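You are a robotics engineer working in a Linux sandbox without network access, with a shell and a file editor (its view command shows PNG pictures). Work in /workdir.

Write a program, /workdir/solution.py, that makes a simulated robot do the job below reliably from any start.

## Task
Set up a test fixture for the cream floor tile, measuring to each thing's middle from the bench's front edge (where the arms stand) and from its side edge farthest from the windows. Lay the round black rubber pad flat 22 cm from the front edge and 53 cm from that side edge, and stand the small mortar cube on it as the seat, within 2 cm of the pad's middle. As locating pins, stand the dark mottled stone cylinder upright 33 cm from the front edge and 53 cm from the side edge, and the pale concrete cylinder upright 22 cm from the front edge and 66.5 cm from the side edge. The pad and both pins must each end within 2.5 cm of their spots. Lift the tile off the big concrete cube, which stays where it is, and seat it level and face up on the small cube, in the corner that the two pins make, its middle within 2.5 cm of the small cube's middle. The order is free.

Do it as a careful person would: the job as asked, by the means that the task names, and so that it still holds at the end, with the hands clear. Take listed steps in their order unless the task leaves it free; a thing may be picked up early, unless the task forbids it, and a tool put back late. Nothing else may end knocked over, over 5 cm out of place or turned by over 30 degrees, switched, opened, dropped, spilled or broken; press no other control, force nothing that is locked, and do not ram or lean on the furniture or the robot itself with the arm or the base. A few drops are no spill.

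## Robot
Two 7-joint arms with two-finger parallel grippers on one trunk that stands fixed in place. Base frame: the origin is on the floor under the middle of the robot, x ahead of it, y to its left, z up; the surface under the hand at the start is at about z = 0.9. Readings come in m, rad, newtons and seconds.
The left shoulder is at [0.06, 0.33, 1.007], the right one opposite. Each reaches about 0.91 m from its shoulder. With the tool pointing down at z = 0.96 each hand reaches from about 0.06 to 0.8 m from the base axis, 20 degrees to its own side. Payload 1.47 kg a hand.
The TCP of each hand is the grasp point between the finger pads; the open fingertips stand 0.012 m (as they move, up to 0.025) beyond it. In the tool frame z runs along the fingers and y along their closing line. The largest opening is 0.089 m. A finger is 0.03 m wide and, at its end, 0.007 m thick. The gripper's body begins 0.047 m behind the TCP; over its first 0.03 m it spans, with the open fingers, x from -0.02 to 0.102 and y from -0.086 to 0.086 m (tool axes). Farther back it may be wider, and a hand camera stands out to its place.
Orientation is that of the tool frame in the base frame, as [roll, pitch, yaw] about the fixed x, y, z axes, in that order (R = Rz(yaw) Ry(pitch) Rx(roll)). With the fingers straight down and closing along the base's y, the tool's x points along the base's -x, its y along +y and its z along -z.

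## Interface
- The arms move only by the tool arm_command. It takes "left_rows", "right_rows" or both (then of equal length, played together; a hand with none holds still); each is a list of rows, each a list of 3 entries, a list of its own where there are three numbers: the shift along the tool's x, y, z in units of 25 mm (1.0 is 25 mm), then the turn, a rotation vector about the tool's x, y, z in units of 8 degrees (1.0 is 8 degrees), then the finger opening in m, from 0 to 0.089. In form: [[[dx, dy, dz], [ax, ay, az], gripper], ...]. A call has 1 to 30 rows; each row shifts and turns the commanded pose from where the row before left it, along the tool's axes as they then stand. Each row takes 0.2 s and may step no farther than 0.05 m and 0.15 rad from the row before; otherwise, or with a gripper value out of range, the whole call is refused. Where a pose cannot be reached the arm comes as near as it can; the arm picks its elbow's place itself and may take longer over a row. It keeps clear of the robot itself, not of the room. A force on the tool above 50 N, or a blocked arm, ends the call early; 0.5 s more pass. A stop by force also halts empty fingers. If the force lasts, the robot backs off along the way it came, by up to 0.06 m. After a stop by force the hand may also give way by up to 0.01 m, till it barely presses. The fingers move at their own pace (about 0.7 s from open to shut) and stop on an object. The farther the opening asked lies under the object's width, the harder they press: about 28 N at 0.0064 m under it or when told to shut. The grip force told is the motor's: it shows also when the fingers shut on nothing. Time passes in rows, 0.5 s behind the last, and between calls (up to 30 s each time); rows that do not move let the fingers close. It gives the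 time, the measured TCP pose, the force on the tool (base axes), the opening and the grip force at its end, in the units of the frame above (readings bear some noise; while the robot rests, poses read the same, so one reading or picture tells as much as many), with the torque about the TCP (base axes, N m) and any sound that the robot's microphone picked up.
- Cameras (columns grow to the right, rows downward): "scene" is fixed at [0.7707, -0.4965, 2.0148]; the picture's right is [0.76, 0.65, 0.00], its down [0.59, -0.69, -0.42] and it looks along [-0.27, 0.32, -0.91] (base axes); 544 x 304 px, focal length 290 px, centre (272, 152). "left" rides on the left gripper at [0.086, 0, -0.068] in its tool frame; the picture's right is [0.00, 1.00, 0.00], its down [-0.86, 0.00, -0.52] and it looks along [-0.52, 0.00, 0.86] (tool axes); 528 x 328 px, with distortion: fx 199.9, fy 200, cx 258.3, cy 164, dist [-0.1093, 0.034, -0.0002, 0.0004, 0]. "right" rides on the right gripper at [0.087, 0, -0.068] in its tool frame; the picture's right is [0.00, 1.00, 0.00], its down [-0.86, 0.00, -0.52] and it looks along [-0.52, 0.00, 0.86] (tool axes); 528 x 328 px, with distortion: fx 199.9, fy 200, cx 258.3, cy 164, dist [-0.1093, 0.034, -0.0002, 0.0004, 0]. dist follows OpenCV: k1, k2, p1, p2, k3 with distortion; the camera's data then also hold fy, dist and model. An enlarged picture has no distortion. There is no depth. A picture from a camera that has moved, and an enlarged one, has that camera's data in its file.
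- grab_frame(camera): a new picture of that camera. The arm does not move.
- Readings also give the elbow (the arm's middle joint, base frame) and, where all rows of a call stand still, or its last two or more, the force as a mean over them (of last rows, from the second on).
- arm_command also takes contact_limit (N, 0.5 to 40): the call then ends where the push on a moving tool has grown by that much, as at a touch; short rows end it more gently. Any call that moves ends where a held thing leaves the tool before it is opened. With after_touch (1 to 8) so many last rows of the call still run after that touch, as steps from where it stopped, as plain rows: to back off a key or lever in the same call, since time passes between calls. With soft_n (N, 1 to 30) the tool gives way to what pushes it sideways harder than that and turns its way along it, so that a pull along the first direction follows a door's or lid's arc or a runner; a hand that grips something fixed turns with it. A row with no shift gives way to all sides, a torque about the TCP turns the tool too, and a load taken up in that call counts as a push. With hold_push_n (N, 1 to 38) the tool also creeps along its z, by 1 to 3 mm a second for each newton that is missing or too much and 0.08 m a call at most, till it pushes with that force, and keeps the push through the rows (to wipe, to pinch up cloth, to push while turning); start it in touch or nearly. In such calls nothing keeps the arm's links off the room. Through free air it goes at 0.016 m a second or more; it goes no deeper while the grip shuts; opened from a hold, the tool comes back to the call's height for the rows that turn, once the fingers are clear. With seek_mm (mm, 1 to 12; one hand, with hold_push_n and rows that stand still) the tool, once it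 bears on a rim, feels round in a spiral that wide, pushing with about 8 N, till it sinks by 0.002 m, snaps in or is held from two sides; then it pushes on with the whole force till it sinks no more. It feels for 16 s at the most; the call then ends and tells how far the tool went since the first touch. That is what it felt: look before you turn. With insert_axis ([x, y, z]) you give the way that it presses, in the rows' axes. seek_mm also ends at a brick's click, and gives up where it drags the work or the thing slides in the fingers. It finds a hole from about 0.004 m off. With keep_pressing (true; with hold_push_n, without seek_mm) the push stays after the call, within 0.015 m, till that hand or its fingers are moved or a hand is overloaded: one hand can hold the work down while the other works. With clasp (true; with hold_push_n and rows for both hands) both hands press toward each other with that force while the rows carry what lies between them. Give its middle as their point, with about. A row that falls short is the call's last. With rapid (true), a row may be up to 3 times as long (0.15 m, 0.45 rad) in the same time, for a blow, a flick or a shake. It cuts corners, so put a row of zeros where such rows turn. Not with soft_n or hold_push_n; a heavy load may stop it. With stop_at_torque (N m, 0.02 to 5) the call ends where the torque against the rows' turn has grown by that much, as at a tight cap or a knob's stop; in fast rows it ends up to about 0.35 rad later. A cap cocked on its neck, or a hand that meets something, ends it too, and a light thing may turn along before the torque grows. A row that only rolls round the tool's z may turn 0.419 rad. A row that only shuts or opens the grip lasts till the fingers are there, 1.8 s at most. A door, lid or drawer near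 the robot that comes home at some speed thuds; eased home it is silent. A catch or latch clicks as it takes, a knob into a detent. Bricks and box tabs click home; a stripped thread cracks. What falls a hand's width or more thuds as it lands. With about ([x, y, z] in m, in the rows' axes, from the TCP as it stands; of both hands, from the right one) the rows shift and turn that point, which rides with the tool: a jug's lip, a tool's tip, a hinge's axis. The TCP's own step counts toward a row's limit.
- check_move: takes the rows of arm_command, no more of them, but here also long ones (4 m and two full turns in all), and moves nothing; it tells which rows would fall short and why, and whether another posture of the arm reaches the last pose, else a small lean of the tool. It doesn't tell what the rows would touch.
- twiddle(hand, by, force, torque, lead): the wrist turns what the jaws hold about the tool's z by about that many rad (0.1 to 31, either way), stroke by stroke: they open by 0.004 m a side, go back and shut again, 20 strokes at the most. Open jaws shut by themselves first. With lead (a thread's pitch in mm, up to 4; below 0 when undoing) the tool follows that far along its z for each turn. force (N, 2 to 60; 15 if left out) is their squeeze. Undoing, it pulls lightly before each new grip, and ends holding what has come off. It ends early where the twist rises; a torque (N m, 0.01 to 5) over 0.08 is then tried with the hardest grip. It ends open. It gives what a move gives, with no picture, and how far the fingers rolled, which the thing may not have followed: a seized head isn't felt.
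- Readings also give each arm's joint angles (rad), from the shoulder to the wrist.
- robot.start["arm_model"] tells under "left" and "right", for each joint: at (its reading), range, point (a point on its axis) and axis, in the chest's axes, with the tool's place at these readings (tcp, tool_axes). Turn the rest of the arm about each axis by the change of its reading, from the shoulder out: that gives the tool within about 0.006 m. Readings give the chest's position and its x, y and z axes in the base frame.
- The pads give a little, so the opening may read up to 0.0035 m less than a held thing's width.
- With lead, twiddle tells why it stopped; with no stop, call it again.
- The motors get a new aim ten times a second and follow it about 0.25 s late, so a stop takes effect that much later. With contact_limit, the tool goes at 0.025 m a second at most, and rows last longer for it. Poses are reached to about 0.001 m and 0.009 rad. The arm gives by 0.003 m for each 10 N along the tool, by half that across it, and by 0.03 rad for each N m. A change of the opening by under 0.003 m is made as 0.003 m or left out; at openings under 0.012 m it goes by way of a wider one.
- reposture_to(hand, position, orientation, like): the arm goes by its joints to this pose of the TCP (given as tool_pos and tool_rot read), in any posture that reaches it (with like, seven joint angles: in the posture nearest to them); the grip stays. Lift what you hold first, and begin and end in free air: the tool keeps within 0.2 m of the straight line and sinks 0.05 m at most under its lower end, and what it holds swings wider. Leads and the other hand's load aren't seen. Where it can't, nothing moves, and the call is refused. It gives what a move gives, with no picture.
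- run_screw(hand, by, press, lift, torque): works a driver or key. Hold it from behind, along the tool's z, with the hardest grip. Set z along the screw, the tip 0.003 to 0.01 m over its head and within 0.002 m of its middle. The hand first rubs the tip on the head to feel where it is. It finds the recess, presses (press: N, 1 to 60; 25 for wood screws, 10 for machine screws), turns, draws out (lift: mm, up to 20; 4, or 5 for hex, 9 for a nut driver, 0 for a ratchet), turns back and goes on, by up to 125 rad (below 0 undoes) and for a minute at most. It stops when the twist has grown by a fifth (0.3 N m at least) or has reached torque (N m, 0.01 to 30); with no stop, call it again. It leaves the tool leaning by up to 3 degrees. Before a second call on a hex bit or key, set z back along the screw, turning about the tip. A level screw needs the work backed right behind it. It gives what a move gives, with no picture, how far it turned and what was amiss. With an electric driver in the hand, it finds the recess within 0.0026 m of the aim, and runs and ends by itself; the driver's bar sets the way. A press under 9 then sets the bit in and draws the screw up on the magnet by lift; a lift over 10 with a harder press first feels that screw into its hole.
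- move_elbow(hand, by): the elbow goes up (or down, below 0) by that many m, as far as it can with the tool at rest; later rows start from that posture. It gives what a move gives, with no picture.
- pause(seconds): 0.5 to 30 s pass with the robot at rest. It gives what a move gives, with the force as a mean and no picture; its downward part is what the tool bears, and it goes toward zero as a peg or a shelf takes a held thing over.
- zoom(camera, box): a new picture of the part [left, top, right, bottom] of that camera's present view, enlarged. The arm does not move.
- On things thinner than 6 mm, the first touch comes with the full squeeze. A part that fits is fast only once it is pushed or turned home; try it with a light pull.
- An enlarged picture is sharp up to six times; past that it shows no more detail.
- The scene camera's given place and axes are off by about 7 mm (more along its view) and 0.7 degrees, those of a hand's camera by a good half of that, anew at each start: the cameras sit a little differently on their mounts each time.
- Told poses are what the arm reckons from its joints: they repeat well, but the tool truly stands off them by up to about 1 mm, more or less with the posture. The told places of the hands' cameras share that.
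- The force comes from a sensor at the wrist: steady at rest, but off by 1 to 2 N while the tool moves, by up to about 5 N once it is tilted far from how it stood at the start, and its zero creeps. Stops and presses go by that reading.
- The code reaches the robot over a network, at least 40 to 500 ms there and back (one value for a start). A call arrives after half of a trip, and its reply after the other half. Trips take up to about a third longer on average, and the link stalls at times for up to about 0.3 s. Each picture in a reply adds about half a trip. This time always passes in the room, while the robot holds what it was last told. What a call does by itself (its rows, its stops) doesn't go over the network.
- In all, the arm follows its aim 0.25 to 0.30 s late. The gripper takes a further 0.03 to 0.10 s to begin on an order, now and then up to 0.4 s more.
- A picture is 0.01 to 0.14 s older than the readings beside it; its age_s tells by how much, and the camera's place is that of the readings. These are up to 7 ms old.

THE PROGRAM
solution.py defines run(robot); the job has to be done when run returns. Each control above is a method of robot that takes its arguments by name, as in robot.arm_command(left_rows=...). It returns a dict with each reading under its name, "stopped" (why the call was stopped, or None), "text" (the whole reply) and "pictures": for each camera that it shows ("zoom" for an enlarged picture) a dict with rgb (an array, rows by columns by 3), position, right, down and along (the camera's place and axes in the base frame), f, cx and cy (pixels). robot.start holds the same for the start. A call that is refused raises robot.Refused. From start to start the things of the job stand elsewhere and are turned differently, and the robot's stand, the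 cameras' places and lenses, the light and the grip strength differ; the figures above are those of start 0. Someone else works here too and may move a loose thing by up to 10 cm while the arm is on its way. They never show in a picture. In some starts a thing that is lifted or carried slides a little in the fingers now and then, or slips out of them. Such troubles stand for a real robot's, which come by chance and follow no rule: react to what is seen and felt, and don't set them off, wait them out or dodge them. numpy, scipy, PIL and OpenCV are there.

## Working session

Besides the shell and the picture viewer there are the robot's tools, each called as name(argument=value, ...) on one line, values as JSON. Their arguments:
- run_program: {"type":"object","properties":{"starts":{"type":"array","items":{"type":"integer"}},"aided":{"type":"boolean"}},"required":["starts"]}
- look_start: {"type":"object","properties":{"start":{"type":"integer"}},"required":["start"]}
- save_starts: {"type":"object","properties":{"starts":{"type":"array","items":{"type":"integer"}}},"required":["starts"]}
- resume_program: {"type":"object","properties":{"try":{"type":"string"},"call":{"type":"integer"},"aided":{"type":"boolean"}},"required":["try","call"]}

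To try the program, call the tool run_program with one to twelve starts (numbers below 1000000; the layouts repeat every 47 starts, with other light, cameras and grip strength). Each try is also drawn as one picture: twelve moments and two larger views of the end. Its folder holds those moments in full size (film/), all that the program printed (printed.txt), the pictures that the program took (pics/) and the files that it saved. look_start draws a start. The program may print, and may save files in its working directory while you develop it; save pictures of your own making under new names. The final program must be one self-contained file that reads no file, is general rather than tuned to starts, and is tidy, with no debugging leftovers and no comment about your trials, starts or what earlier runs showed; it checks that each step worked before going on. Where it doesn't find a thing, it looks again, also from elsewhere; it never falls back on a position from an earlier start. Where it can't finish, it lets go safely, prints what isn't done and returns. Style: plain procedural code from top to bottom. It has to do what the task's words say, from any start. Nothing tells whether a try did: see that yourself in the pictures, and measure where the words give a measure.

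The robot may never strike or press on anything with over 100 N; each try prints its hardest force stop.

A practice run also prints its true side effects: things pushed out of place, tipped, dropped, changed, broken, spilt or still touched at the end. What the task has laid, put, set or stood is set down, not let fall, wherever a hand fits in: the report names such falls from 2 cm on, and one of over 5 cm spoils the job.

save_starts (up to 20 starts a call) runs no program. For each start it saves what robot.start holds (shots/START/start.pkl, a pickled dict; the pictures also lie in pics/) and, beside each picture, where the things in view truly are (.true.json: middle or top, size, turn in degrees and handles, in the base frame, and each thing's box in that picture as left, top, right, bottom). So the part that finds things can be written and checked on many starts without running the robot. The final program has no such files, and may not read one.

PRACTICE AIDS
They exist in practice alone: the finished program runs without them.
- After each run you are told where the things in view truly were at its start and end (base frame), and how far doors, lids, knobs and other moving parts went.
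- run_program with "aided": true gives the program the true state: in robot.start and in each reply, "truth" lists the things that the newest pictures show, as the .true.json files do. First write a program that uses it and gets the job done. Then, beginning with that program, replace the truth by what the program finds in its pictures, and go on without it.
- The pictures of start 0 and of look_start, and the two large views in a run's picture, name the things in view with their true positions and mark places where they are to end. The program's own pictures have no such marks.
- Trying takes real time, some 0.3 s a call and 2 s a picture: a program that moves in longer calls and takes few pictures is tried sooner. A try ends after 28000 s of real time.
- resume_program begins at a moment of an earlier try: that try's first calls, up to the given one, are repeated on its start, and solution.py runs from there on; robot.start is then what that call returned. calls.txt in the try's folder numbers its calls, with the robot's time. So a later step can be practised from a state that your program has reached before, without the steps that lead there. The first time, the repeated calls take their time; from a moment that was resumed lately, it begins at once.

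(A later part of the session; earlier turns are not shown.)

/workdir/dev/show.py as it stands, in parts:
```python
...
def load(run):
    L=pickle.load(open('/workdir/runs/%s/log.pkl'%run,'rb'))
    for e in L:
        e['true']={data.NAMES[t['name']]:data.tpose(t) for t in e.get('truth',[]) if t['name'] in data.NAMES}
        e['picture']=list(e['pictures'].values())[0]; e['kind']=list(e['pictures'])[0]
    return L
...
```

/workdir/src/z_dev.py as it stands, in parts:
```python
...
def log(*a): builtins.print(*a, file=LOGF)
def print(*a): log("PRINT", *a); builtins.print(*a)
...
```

```bash
cd /workdir && sed -n '244,297p;425,474p' runs/021_start56/log.txt | grep -v "see tile\|see concrete\|see stone" | cut -c1-200
```

```text
== work_on cube {'tile': [199, 870], 'block': [199, 870], 'pad': [221, 528], 'stone pin': [327, 527], 'concrete pin': [628, 654], 'cube': [217, 414]}
 plan cube [217, 414] -> [221, 528] ('right', 'lean 0', 'yaw', array([29., 45.]), [[217, 414], [219, 471], [221, 528]]) 0.3s
 plan cube [217, 414] -> [221, 528] ('right', 'lean 0', 'yaw', array([29., 45.]), [[217, 414], [219, 471], [221, 528]]) 0.2s
   c98 t183.4 right [219, 415] z154 err [ 2. -1. -0.] 0.4 F [0.3, -0.1, -0.6] o 0.0883 0.1 
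  view #37 right c99
     see pad 0.56/0.97 [221, 528] shift 0 ERR [0. 3. 0.] next 0.56
     see cube 0.54/1.00 [217, 414] shift 0 ERR [0. 1. 0.] next 0.54
   c100 t187.2 right [218, 415] z94 err [ 0. -1.  0.] 0.5 F [0.1, 0.1, -0.7] o 0.0883 0.2 
  view #38 right c101
     see pad 0.53/0.89 [221, 528] shift 0 ERR [0. 3. 0.] next 0.53
     see cube 0.49/1.00 [218, 414] shift 1 ERR [1. 1. 0.] next 0.49
   c102 t191.2 right [217, 414] z34 err [-1.  0. -0.] 0.3 F [0.2, 0.0, -0.3] o 0.0883 0.0 
  view #39 right c103
     see pad 0.44/0.66 [220, 529] shift 1 ERR [-0.  2.  0.] next 0.44
     see cube 0.35/1.00 [219, 416] shift 2 ERR [ 2. -1.  0.] next 0.35
      force 0.3
   c105 t194.7 right [217, 414] z34  F [0.3, 0.8, -0.5] o 0.0499 28.3 
   c106 t196.7 right [217, 414] z64 err [-0. -0. -1.] 0.3 F [0.1, -0.1, -3.3] o 0.0499 27.4 
      force 3.4
 WEIGHT cube 3.1
      force 3.4
   c109 t201.6 right [219, 442] z66 err [-0. -1.  1.] 0.5 F [0.1, 0.1, -3.5] o 0.0499 28.1 
      force 3.4
  view #40 right c111
     see pad 0.50/0.58 [220, 527] shift 1 ERR [-1.  4.  0.] next 0.50
   TRUE-MOVED pad [220, 531] [228, 568] 0.906 -83.0 0
   c112 t206.3 right [218, 486] z65 err [-1.  1.  0.] 0.3 F [0.2, 0.8, -3.2] o 0.0499 28.1 
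      force 3.4
  view #41 scene c114
     see pad 0.64/0.68 [229, 566] shift 39 ERR [0. 1. 0.] next 0.47
   c115 t210.2 right [220, 456] z65 err [ 1. -0.  0.] 0.2 F [0.2, 0.1, -3.3] o 0.0499 28.4 
   c116 t211.8 right [220, 457] z62 err [-0. -1. 35.] 0.1 F [-0.1, -0.1, -2.5] o 0.0499 27.9 stopped in row 4 (right hand): the force on the tool changed by as much as was asked; the commanded 
   c117 t213.6 right [220, 457] z62  F [0.1, -0.1, -0.4] o 0.0715 0.0 
   c118 t216.0 right [220, 457] z182 err [-0.  0.  0.] 0.2 F [0.1, 0.0, -0.7] o 0.0715 0.1 
  view #42 right c119
     see pad 0.62/1.00 [228, 564] shift 2 ERR [-1.  4.  0.] next 0.62
     see cube 0.53/1.00 [219, 455] shift 5 ERR [-1.  1.  0.] next 0.53
   c120 t217.9 right [220, 456] z269 err [ 0.  1. -1.] 0.0 F [-0.1, 0.0, -0.8] o 0.0715 0.1 
   c121 t219.9 right [3, 980] z351 err [-2. -0.  1.] 0.4 F [0.3, 0.1, -0.4] o 0.0715 0.0 
  view #43 scene c122
     see pad 0.73/0.80 [228, 567] shift 3 ERR [0. 1. 0.] next 0.73
     see cube 0.38/1.00 [218, 455] shift 1 ERR [-2.  2.  0.] next 0.38
== work_on pad {'tile': [199, 870], 'block': [199, 870], 'pad': [228, 564], 'stone pin': [327, 528], 'concrete pin': [628, 654], 'cube': [219, 455]}
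   c175 t319.8 right [336, 380] z65 err [ 0.  0. -0.] 0.3 F [0.0, -0.3, -3.1] o 0.0499 27.7 
      force 3.1
  view #60 scene c177
     see pad 0.60/0.77 [220, 529] shift 2 ERR [2. 1. 0.] next 0.60
   c178 t324.9 right [290, 380] z65 err [-0.  0.  0.] 0.6 F [0.3, -0.1, -3.3] o 0.0499 28.1 
      force 3.2
  view #61 right c180
     see pad none
   c181 t330.4 right [245, 425] z64 err [-1. -0. -0.] 0.5 F [0.1, -0.2, -3.1] o 0.0499 27.5 
      force 3.2
  view #62 scene c183
     see pad 0.69/0.65 [220, 529] shift 2 ERR [1. 1. 0.] next 0.69
   TRUE-MOVED pad [218, 530] [218, 554] 0.906 -75.0 0
   c184 t335.8 right [215, 469] z65 err [-0.  1.  0.] 0.4 F [0.0, 0.9, -3.3] o 0.0499 27.6 
      force 3.2
  view #63 right c186
     see pad 0.48/0.55 [218, 550] shift 20 ERR [-0.  4.  0.] next 0.16
   TRUE-MOVED pad [218, 554] [226, 596] 0.906 -65.0 0
   c187 t340.6 right [215, 515] z64 err [ 0.  0. -0.] 0.4 F [0.0, 0.2, -3.0] o 0.0499 28.2 
      force 3.1
  view #64 scene c189
     see pad 0.71/0.85 [228, 594] shift 65 ERR [2. 1. 0.] next 0.40
   c190 t344.5 right [215, 485] z65 err [-1.  0. -0.] 0.5 F [0.2, -0.1, -3.2] o 0.0499 27.6 
   c191 t346.2 right [215, 485] z61 err [ 0. -1. 34.] 0.2 F [0.2, 0.0, -2.9] o 0.0499 27.4 stopped in row 5 (right hand): the force on the tool changed by as much as was asked; the commanded 
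   c192 t347.8 right [215, 485] z61  F [0.1, -0.1, -0.2] o 0.0715 0.0 
   c193 t350.2 right [201, 493] z180 err [0. 1. 0.] 0.0 F [0.2, -0.1, -0.2] o 0.0715 0.1 
  view #65 right c194
     see pad 0.66/0.94 [228, 592] shift 3 ERR [1. 4. 0.] next 0.66
     see cube 0.52/1.00 [216, 484] shift 2 ERR [0. 1. 0.] next 0.52
   c195 t352.2 right [201, 493] z269 err [-0. -0. -1.] 0.0 F [0.0, 0.1, -0.6] o 0.0715 0.0 
   c196 t354.1 right [4, 981] z350 err [-1. -1.  0.] 0.2 F [0.0, -0.5, -0.7] o 0.0715 0.1 
  view #66 scene c197
     see pad 0.77/1.00 [228, 594] shift 3 ERR [2. 1. 0.] next 0.77
     see cube 0.38/1.00 [215, 483] shift 1 ERR [-1.  2.  0.] next 0.38
== work_on pad {'tile': [199, 870], 'block': [199, 870], 'pad': [228, 592], 'stone pin': [327, 528], 'concrete pin': [628, 654], 'cube': [216, 484]}
```

```bash
cd /workdir && cat > dev/slides.py <<'E'
# for each view in which something is held: true height of the held thing against the believed one
import sys,pickle,numpy as np
N={"capping pad": "pad", "mortar cube": "cube", "rock core": "stone pin", "drilled concrete core": "concrete pin", "floor tile": "tile"}
for r in sys.argv[1:]:
    try: L=pickle.load(open(r+'/log.pkl','rb'))
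    except Exception: continue
    out=[]
    for i,v in enumerate(L):
        for t in v.get('truth',[]):
            n=N.get(t['name'])
            if n in v.get('held',{}):
                d=1000*(np.array(t['centre'])-v['known'][n][0])
                if abs(d[2])>3 or np.hypot(*d[:2])>6 or t['tilt']>2: out.append('#%d %s %s z%.0f t%s'%(i,n,d.round().astype(int).tolist(),1000*(t['centre'][2]-.9),t['tilt']))
    if out: print(r,' | '.join(out))
E
python3 dev/slides.py runs/01[1-6]_* runs/02*; python3 dev/show.py runs/021_start56 39 40 61 63
```

```text
runs/011_start0 #63 concrete pin [-3, -1, 3] z71 t0
runs/012_start1 #65 concrete pin [-2, 0, -7] z61 t0 | #66 concrete pin [-1, -1, -7] z61 t0 | #67 concrete pin [-2, 0, -7] z61 t0 | #68 concrete pin [-2, 0, -7] z61 t0 | #69 concrete pin [0, -1, -8] z61 t0 | #70 concrete pin [0, -2, -7] z61 t0
runs/012_start10 #34 cube [-3, 1, -32] z25 t0
runs/012_start2 #35 cube [-3, -1, -4] z52 t2 | #36 cube [-3, -1, -4] z51 t3
runs/013_start11 #56 cube [0, 3, -34] z26 t0
runs/013_start14 #45 cube [-2, -1, -4] z52 t2
runs/013_start6 #49 tile [2, -6, -1] z131 t1 | #50 tile [2, -7, -2] z80 t1 | #63 concrete pin [-3, 2, -4] z63 t0 | #64 concrete pin [-3, 3, -4] z62 t0 | #65 concrete pin [-3, 0, -4] z63 t0 | #66 concrete pin [-2, -3, -4] z63 t0 | #67 concrete pin [-2, -3, -4] z63 t1
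runs/014_start15 #40 cube [-4, -2, -4] z52 t1 | #41 cube [-3, -3, -3] z53 t1
runs/014_start18 #60 concrete pin [-4, 5, 0] z66 t0 | #61 concrete pin [-3, 6, 0] z67 t0 | #62 concrete pin [-3, 6, 0] z66 t0 | #63 concrete pin [-3, 5, 1] z67 t1 | #64 concrete pin [-2, 6, 0] z67 t0 | #66 concrete pin [-2, 6, 1] z68 t0 | #67 concrete pin [-4, 5, 1] z68 t0
runs/014_start19 #37 cube [-1, 0, -4] z52 t3 | #38 cube [-1, 0, -3] z52 t2 | #39 cube [-1, 0, -4] z52 t3 | #40 cube [-1, 0, -3] z52 t3 | #41 cube [-1, 0, -4] z52 t3 | #42 cube [-1, 0, -4] z51 t3 | #43 cube [-1, 0, -4] z52 t2
runs/014_start21 #41 cube [-2, -3, -3] z52 t1 | #42 cube [-2, -3, -4] z52 t1 | #43 cube [-2, -3, -4] z52 t1 | #76 concrete pin [-1, 1, -22] z51 t0
runs/015_start32 #41 cube [3, 3, -6] z50 t1 | #42 cube [3, 4, -6] z50 t1
runs/015_start33 #42 tile [0, -7, -2] z130 t1 | #43 tile [0, -7, -1] z80 t1 | #44 tile [0, -7, -1] z80 t1
runs/016_start33 #17 stone pin [1, 3, -4] z63 t0 | #18 stone pin [2, 2, -5] z63 t0 | #64 concrete pin [-3, -4, -20] z50 t0
runs/020_start125 #45 cube [-4, -3, -8] z47 t0 | #46 cube [-3, -3, -8] z47 t0 | #47 cube [-4, -3, -8] z47 t0
runs/020_start50 #41 cube [-7, 2, 0] z55 t0 | #42 cube [-6, 2, 0] z55 t0 | #43 cube [-5, 4, 0] z55 t0 | #44 cube [-5, 4, 0] z55 t0 | #45 cube [-5, 4, 0] z55 t1 | #46 cube [-5, 4, 0] z55 t0
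runs/021_start48 #34 cube [0, -3, -32] z25 t0
runs/021_start56 #40 cube [-3, 2, -27] z29 t0 | #41 cube [-3, 2, -27] z28 t0 | #60 cube [2, -1, -27] z28 t0 | #61 cube [2, -1, -26] z29 t0 | #62 cube [1, -1, -27] z28 t1 | #63 cube [2, -1, -27] z29 t0 | #64 cube [2, -2, -27] z28 t0
runs/021_start59 #64 concrete pin [3, 0, -20] z53 t0Traceback (most recent call last):
  File "/workdir/dev/show.py", line 37, in <module>
    if 'start' in a: L=load(a); run=a; continue
                       ~~~~^^^
  File "/workdir/dev/show.py", line 8, in load
    L=pickle.load(open('/workdir/runs/%s/log.pkl'%run,'rb'))
                  ~~~~^^^^^^^^^^^^^^^^^^^^^^^^^^^^^^^^^^^^^
FileNotFoundError: [Errno 2] No such file or directory: '/workdir/runs/runs/021_start56/log.pkl'
```

View /tmp/show.png

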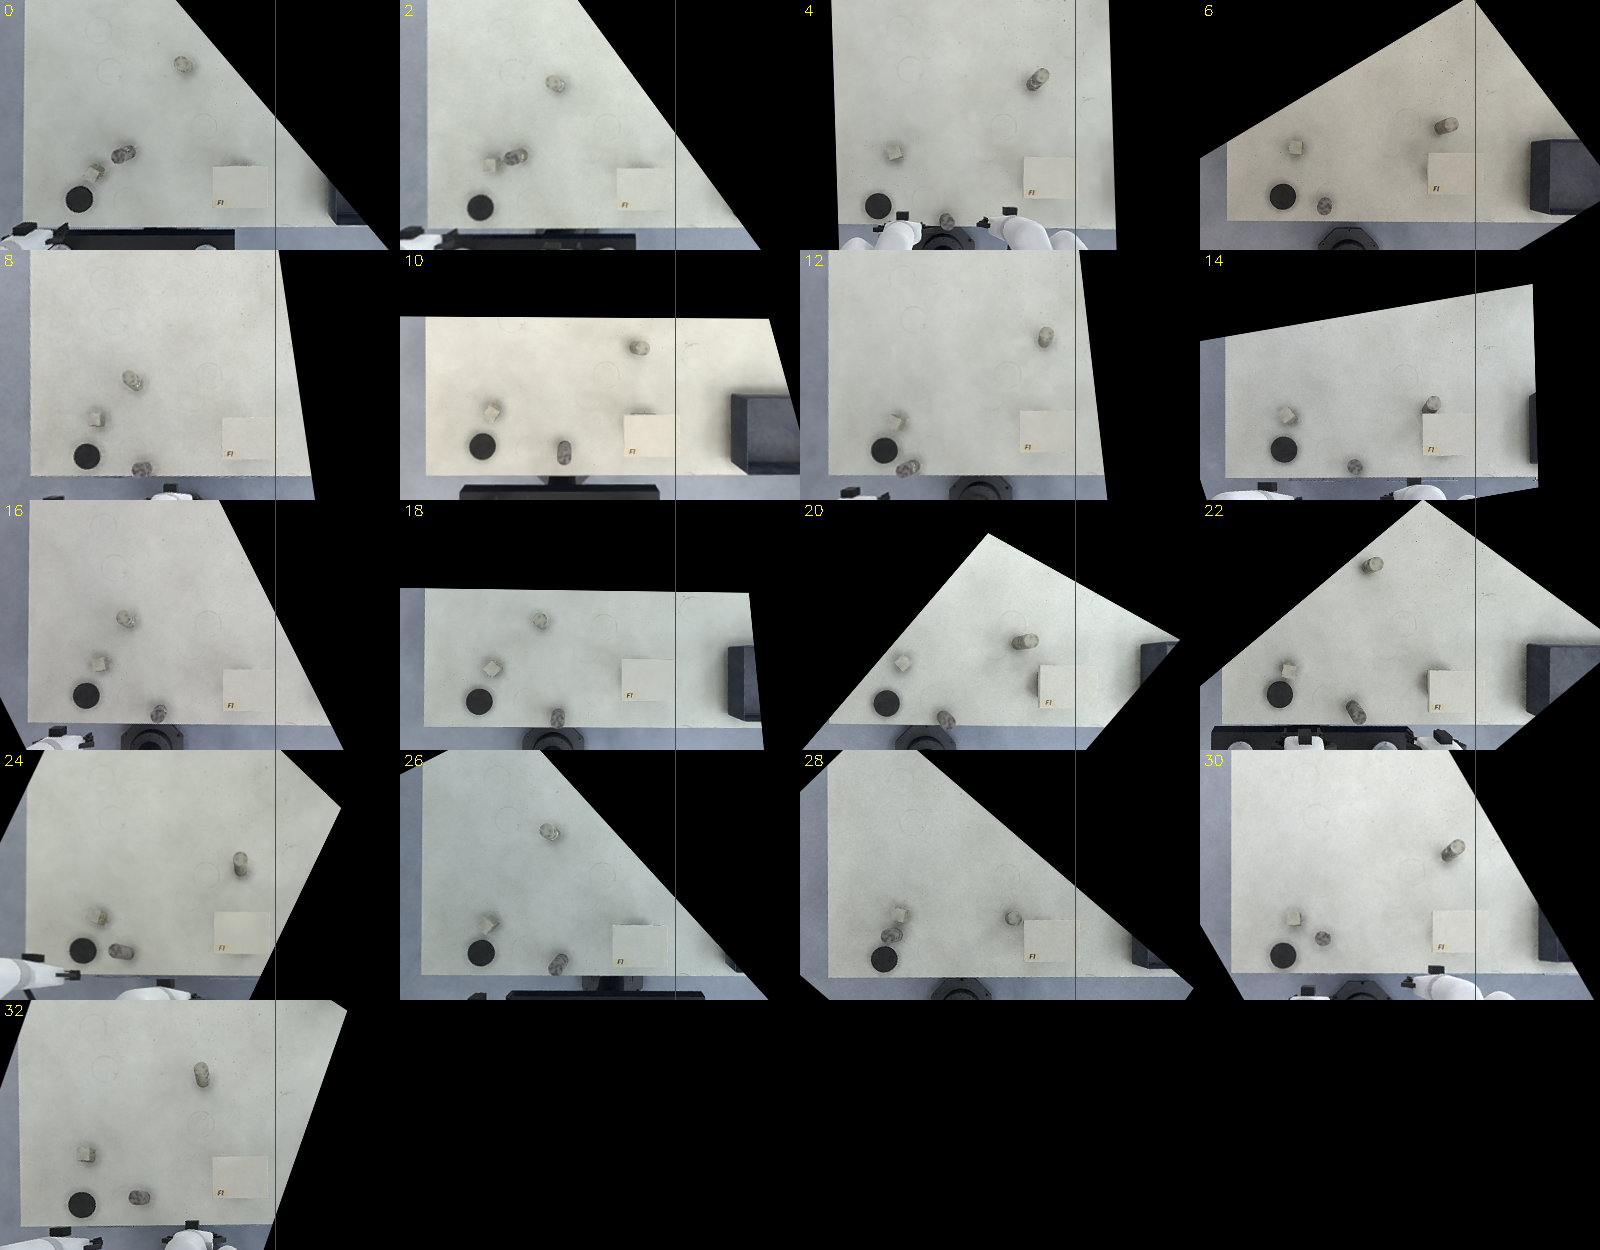

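```bash
cd /workdir && python3 dev/show.py 021_start56 39 40 61 63 020_start125 45 47 ; grep -n "WEIGHT cube" -A22 runs/021_start48/log.txt | grep -v "see tile\|see conc\|see stone" | cut -c1-170 | head -50
```

```text
222: WEIGHT cube 3.1
223-      force 3.1
224-   c84 t144.1 left [273, 311] z65 err [-1. -0.  0.] 0.0 F [0.3, -0.1, -3.0] o 0.05 25.1 
225-      force 3.1
226-  view #33 scene c86
229-     see pad 0.78/1.00 [220, 531] shift 2 ERR [-0.  0.  0.] next 0.78
231-   c87 t147.6 left [259, 325] z67 err [31. 32.  2.] 29.8 F [0.0, -0.1, -2.0] o 0.05 24.7 stopped in row 7 (left hand): the force on the tool changed by as much as was
232-      force 2.5
233-  view #34 left c89
234-     see pad 0.51/0.68 [221, 528] shift 1 ERR [1. 3. 0.] next 0.51
237-   c90 t149.8 left [259, 326] z67 err [1. 1. 2.] 0.4 F [0.9, 1.0, 0.9] o 0.05 24.6 
238-   c91 t151.0 left [259, 326] z67 err [-1. -0. 39.] 0.1 F [0.4, 0.2, -1.1] o 0.05 24.9 stopped in row 3 (left hand): the force on the tool changed by as much as was a
239-   c92 t152.7 left [258, 326] z67  F [0.1, 0.0, 0.2] o 0.0715 0.0 
240-   c93 t154.9 left [243, 326] z186 err [ 0. -1.  0.] 0.0 F [0.1, -0.1, 0.0] o 0.0715 0.1 
241-  view #35 left c94
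242-     see pad 0.56/1.00 [220, 526] shift 3 ERR [0. 5. 0.] next 0.56
--
279: WEIGHT cube 0.0
280-   c108 t179.5 left [260, 325] z66 err [-0. -0. 38.] 0.0 F [0.7, 0.1, -0.7] o 0.05 24.6 stopped in row 3 (left hand): the force on the tool changed by as much as was 
281-   c109 t181.0 left [260, 325] z66  F [0.1, -0.1, 0.0] o 0.0715 0.1 
282-   c110 t183.3 left [243, 325] z185 err [-1.  0.  0.] 0.0 F [0.2, -0.2, 0.1] o 0.0715 0.0 
283-  view #40 left c111
284-     see pad 0.56/1.00 [221, 522] shift 5 ERR [2. 9. 0.] next 0.56
287-     see cube 0.52/1.00 [259, 325] shift 3 ERR [-0.  1.  0.] next 0.52
288-   c112 t184.9 left [244, 324] z268 err [ 1.  1. -2.] 0.2 F [0.3, 0.2, -0.4] o 0.0715 0.1 
289-   c113 t186.8 left [-92, -118] z350 err [-2.  0.  0.] 0.4 F [0.1, -0.1, -0.3] o 0.0715 0.1 
290-  view #41 scene c114
292-     see pad 0.79/1.00 [219, 531] shift 3 ERR [-0.  0.  0.] next 0.79
295-     see cube 0.40/1.00 [259, 326] shift 2 ERR [1. 0. 0.] next 0.40
296-== work_on cube {'tile': [199, 873], 'block': [199, 873], 'pad': [220, 527], 'stone pin': [331, 529], 'concrete pin': [503, 520], 'cube': [259, 325]}
297- plan cube [259, 325] -> [220, 527] ('left', 'lean 10', 'yaw', array([ -3., -30.]), [[259, 325], [255, 396], [239, 456], [220, 527]]) 0.2s
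298- plan cube [259, 325] -> [220, 527] ('left', 'lean 10', 'yaw', array([ -3., -30.]), [[259, 325], [255, 396], [239, 456], [220, 527]]) 0.2s
299-   c115 t192.0 left [236, 326] z151 err [-1. -2. -1.] 0.4 F [0.1, -0.2, -0.1] o 0.0887 0.0 
300-  view #42 left c116
301-     see pad 0.52/1.00 [222, 520] shift 7 ERR [ 2. 11.  0.] next 0.52
--
321: WEIGHT cube 3.1
322-      force 3.3
323-   c126 t209.4 left [255, 366] z66 err [0. 0. 1.] 0.7 F [0.3, 0.0, -2.9] o 0.05 24.7 
324-      force 2.9
325-  view #45 left c128
326-     see pad 0.46/0.95 [221, 529] shift 2 ERR [1. 2. 0.] next 0.46
329-   c129 t213.9 left [254, 412] z64 err [-0. -1. -1.] 0.2 F [0.4, 0.1, -2.9] o 0.05 25.3 
330-      force 2.9
331-  view #46 scene c131
334-     see pad 0.76/0.97 [219, 531] shift 4 ERR [-0.  0.  0.] next 0.76
336-   c132 t218.5 left [240, 456] z64 err [ 0.  0. -1.] 0.4 F [0.2, -0.1, -3.0] o 0.05 25.3 
337-      force 3.0
338-  view #47 left c134
339-     see pad 0.53/0.66 [222, 526] shift 2 ERR [3. 5. 0.] next 0.53
```

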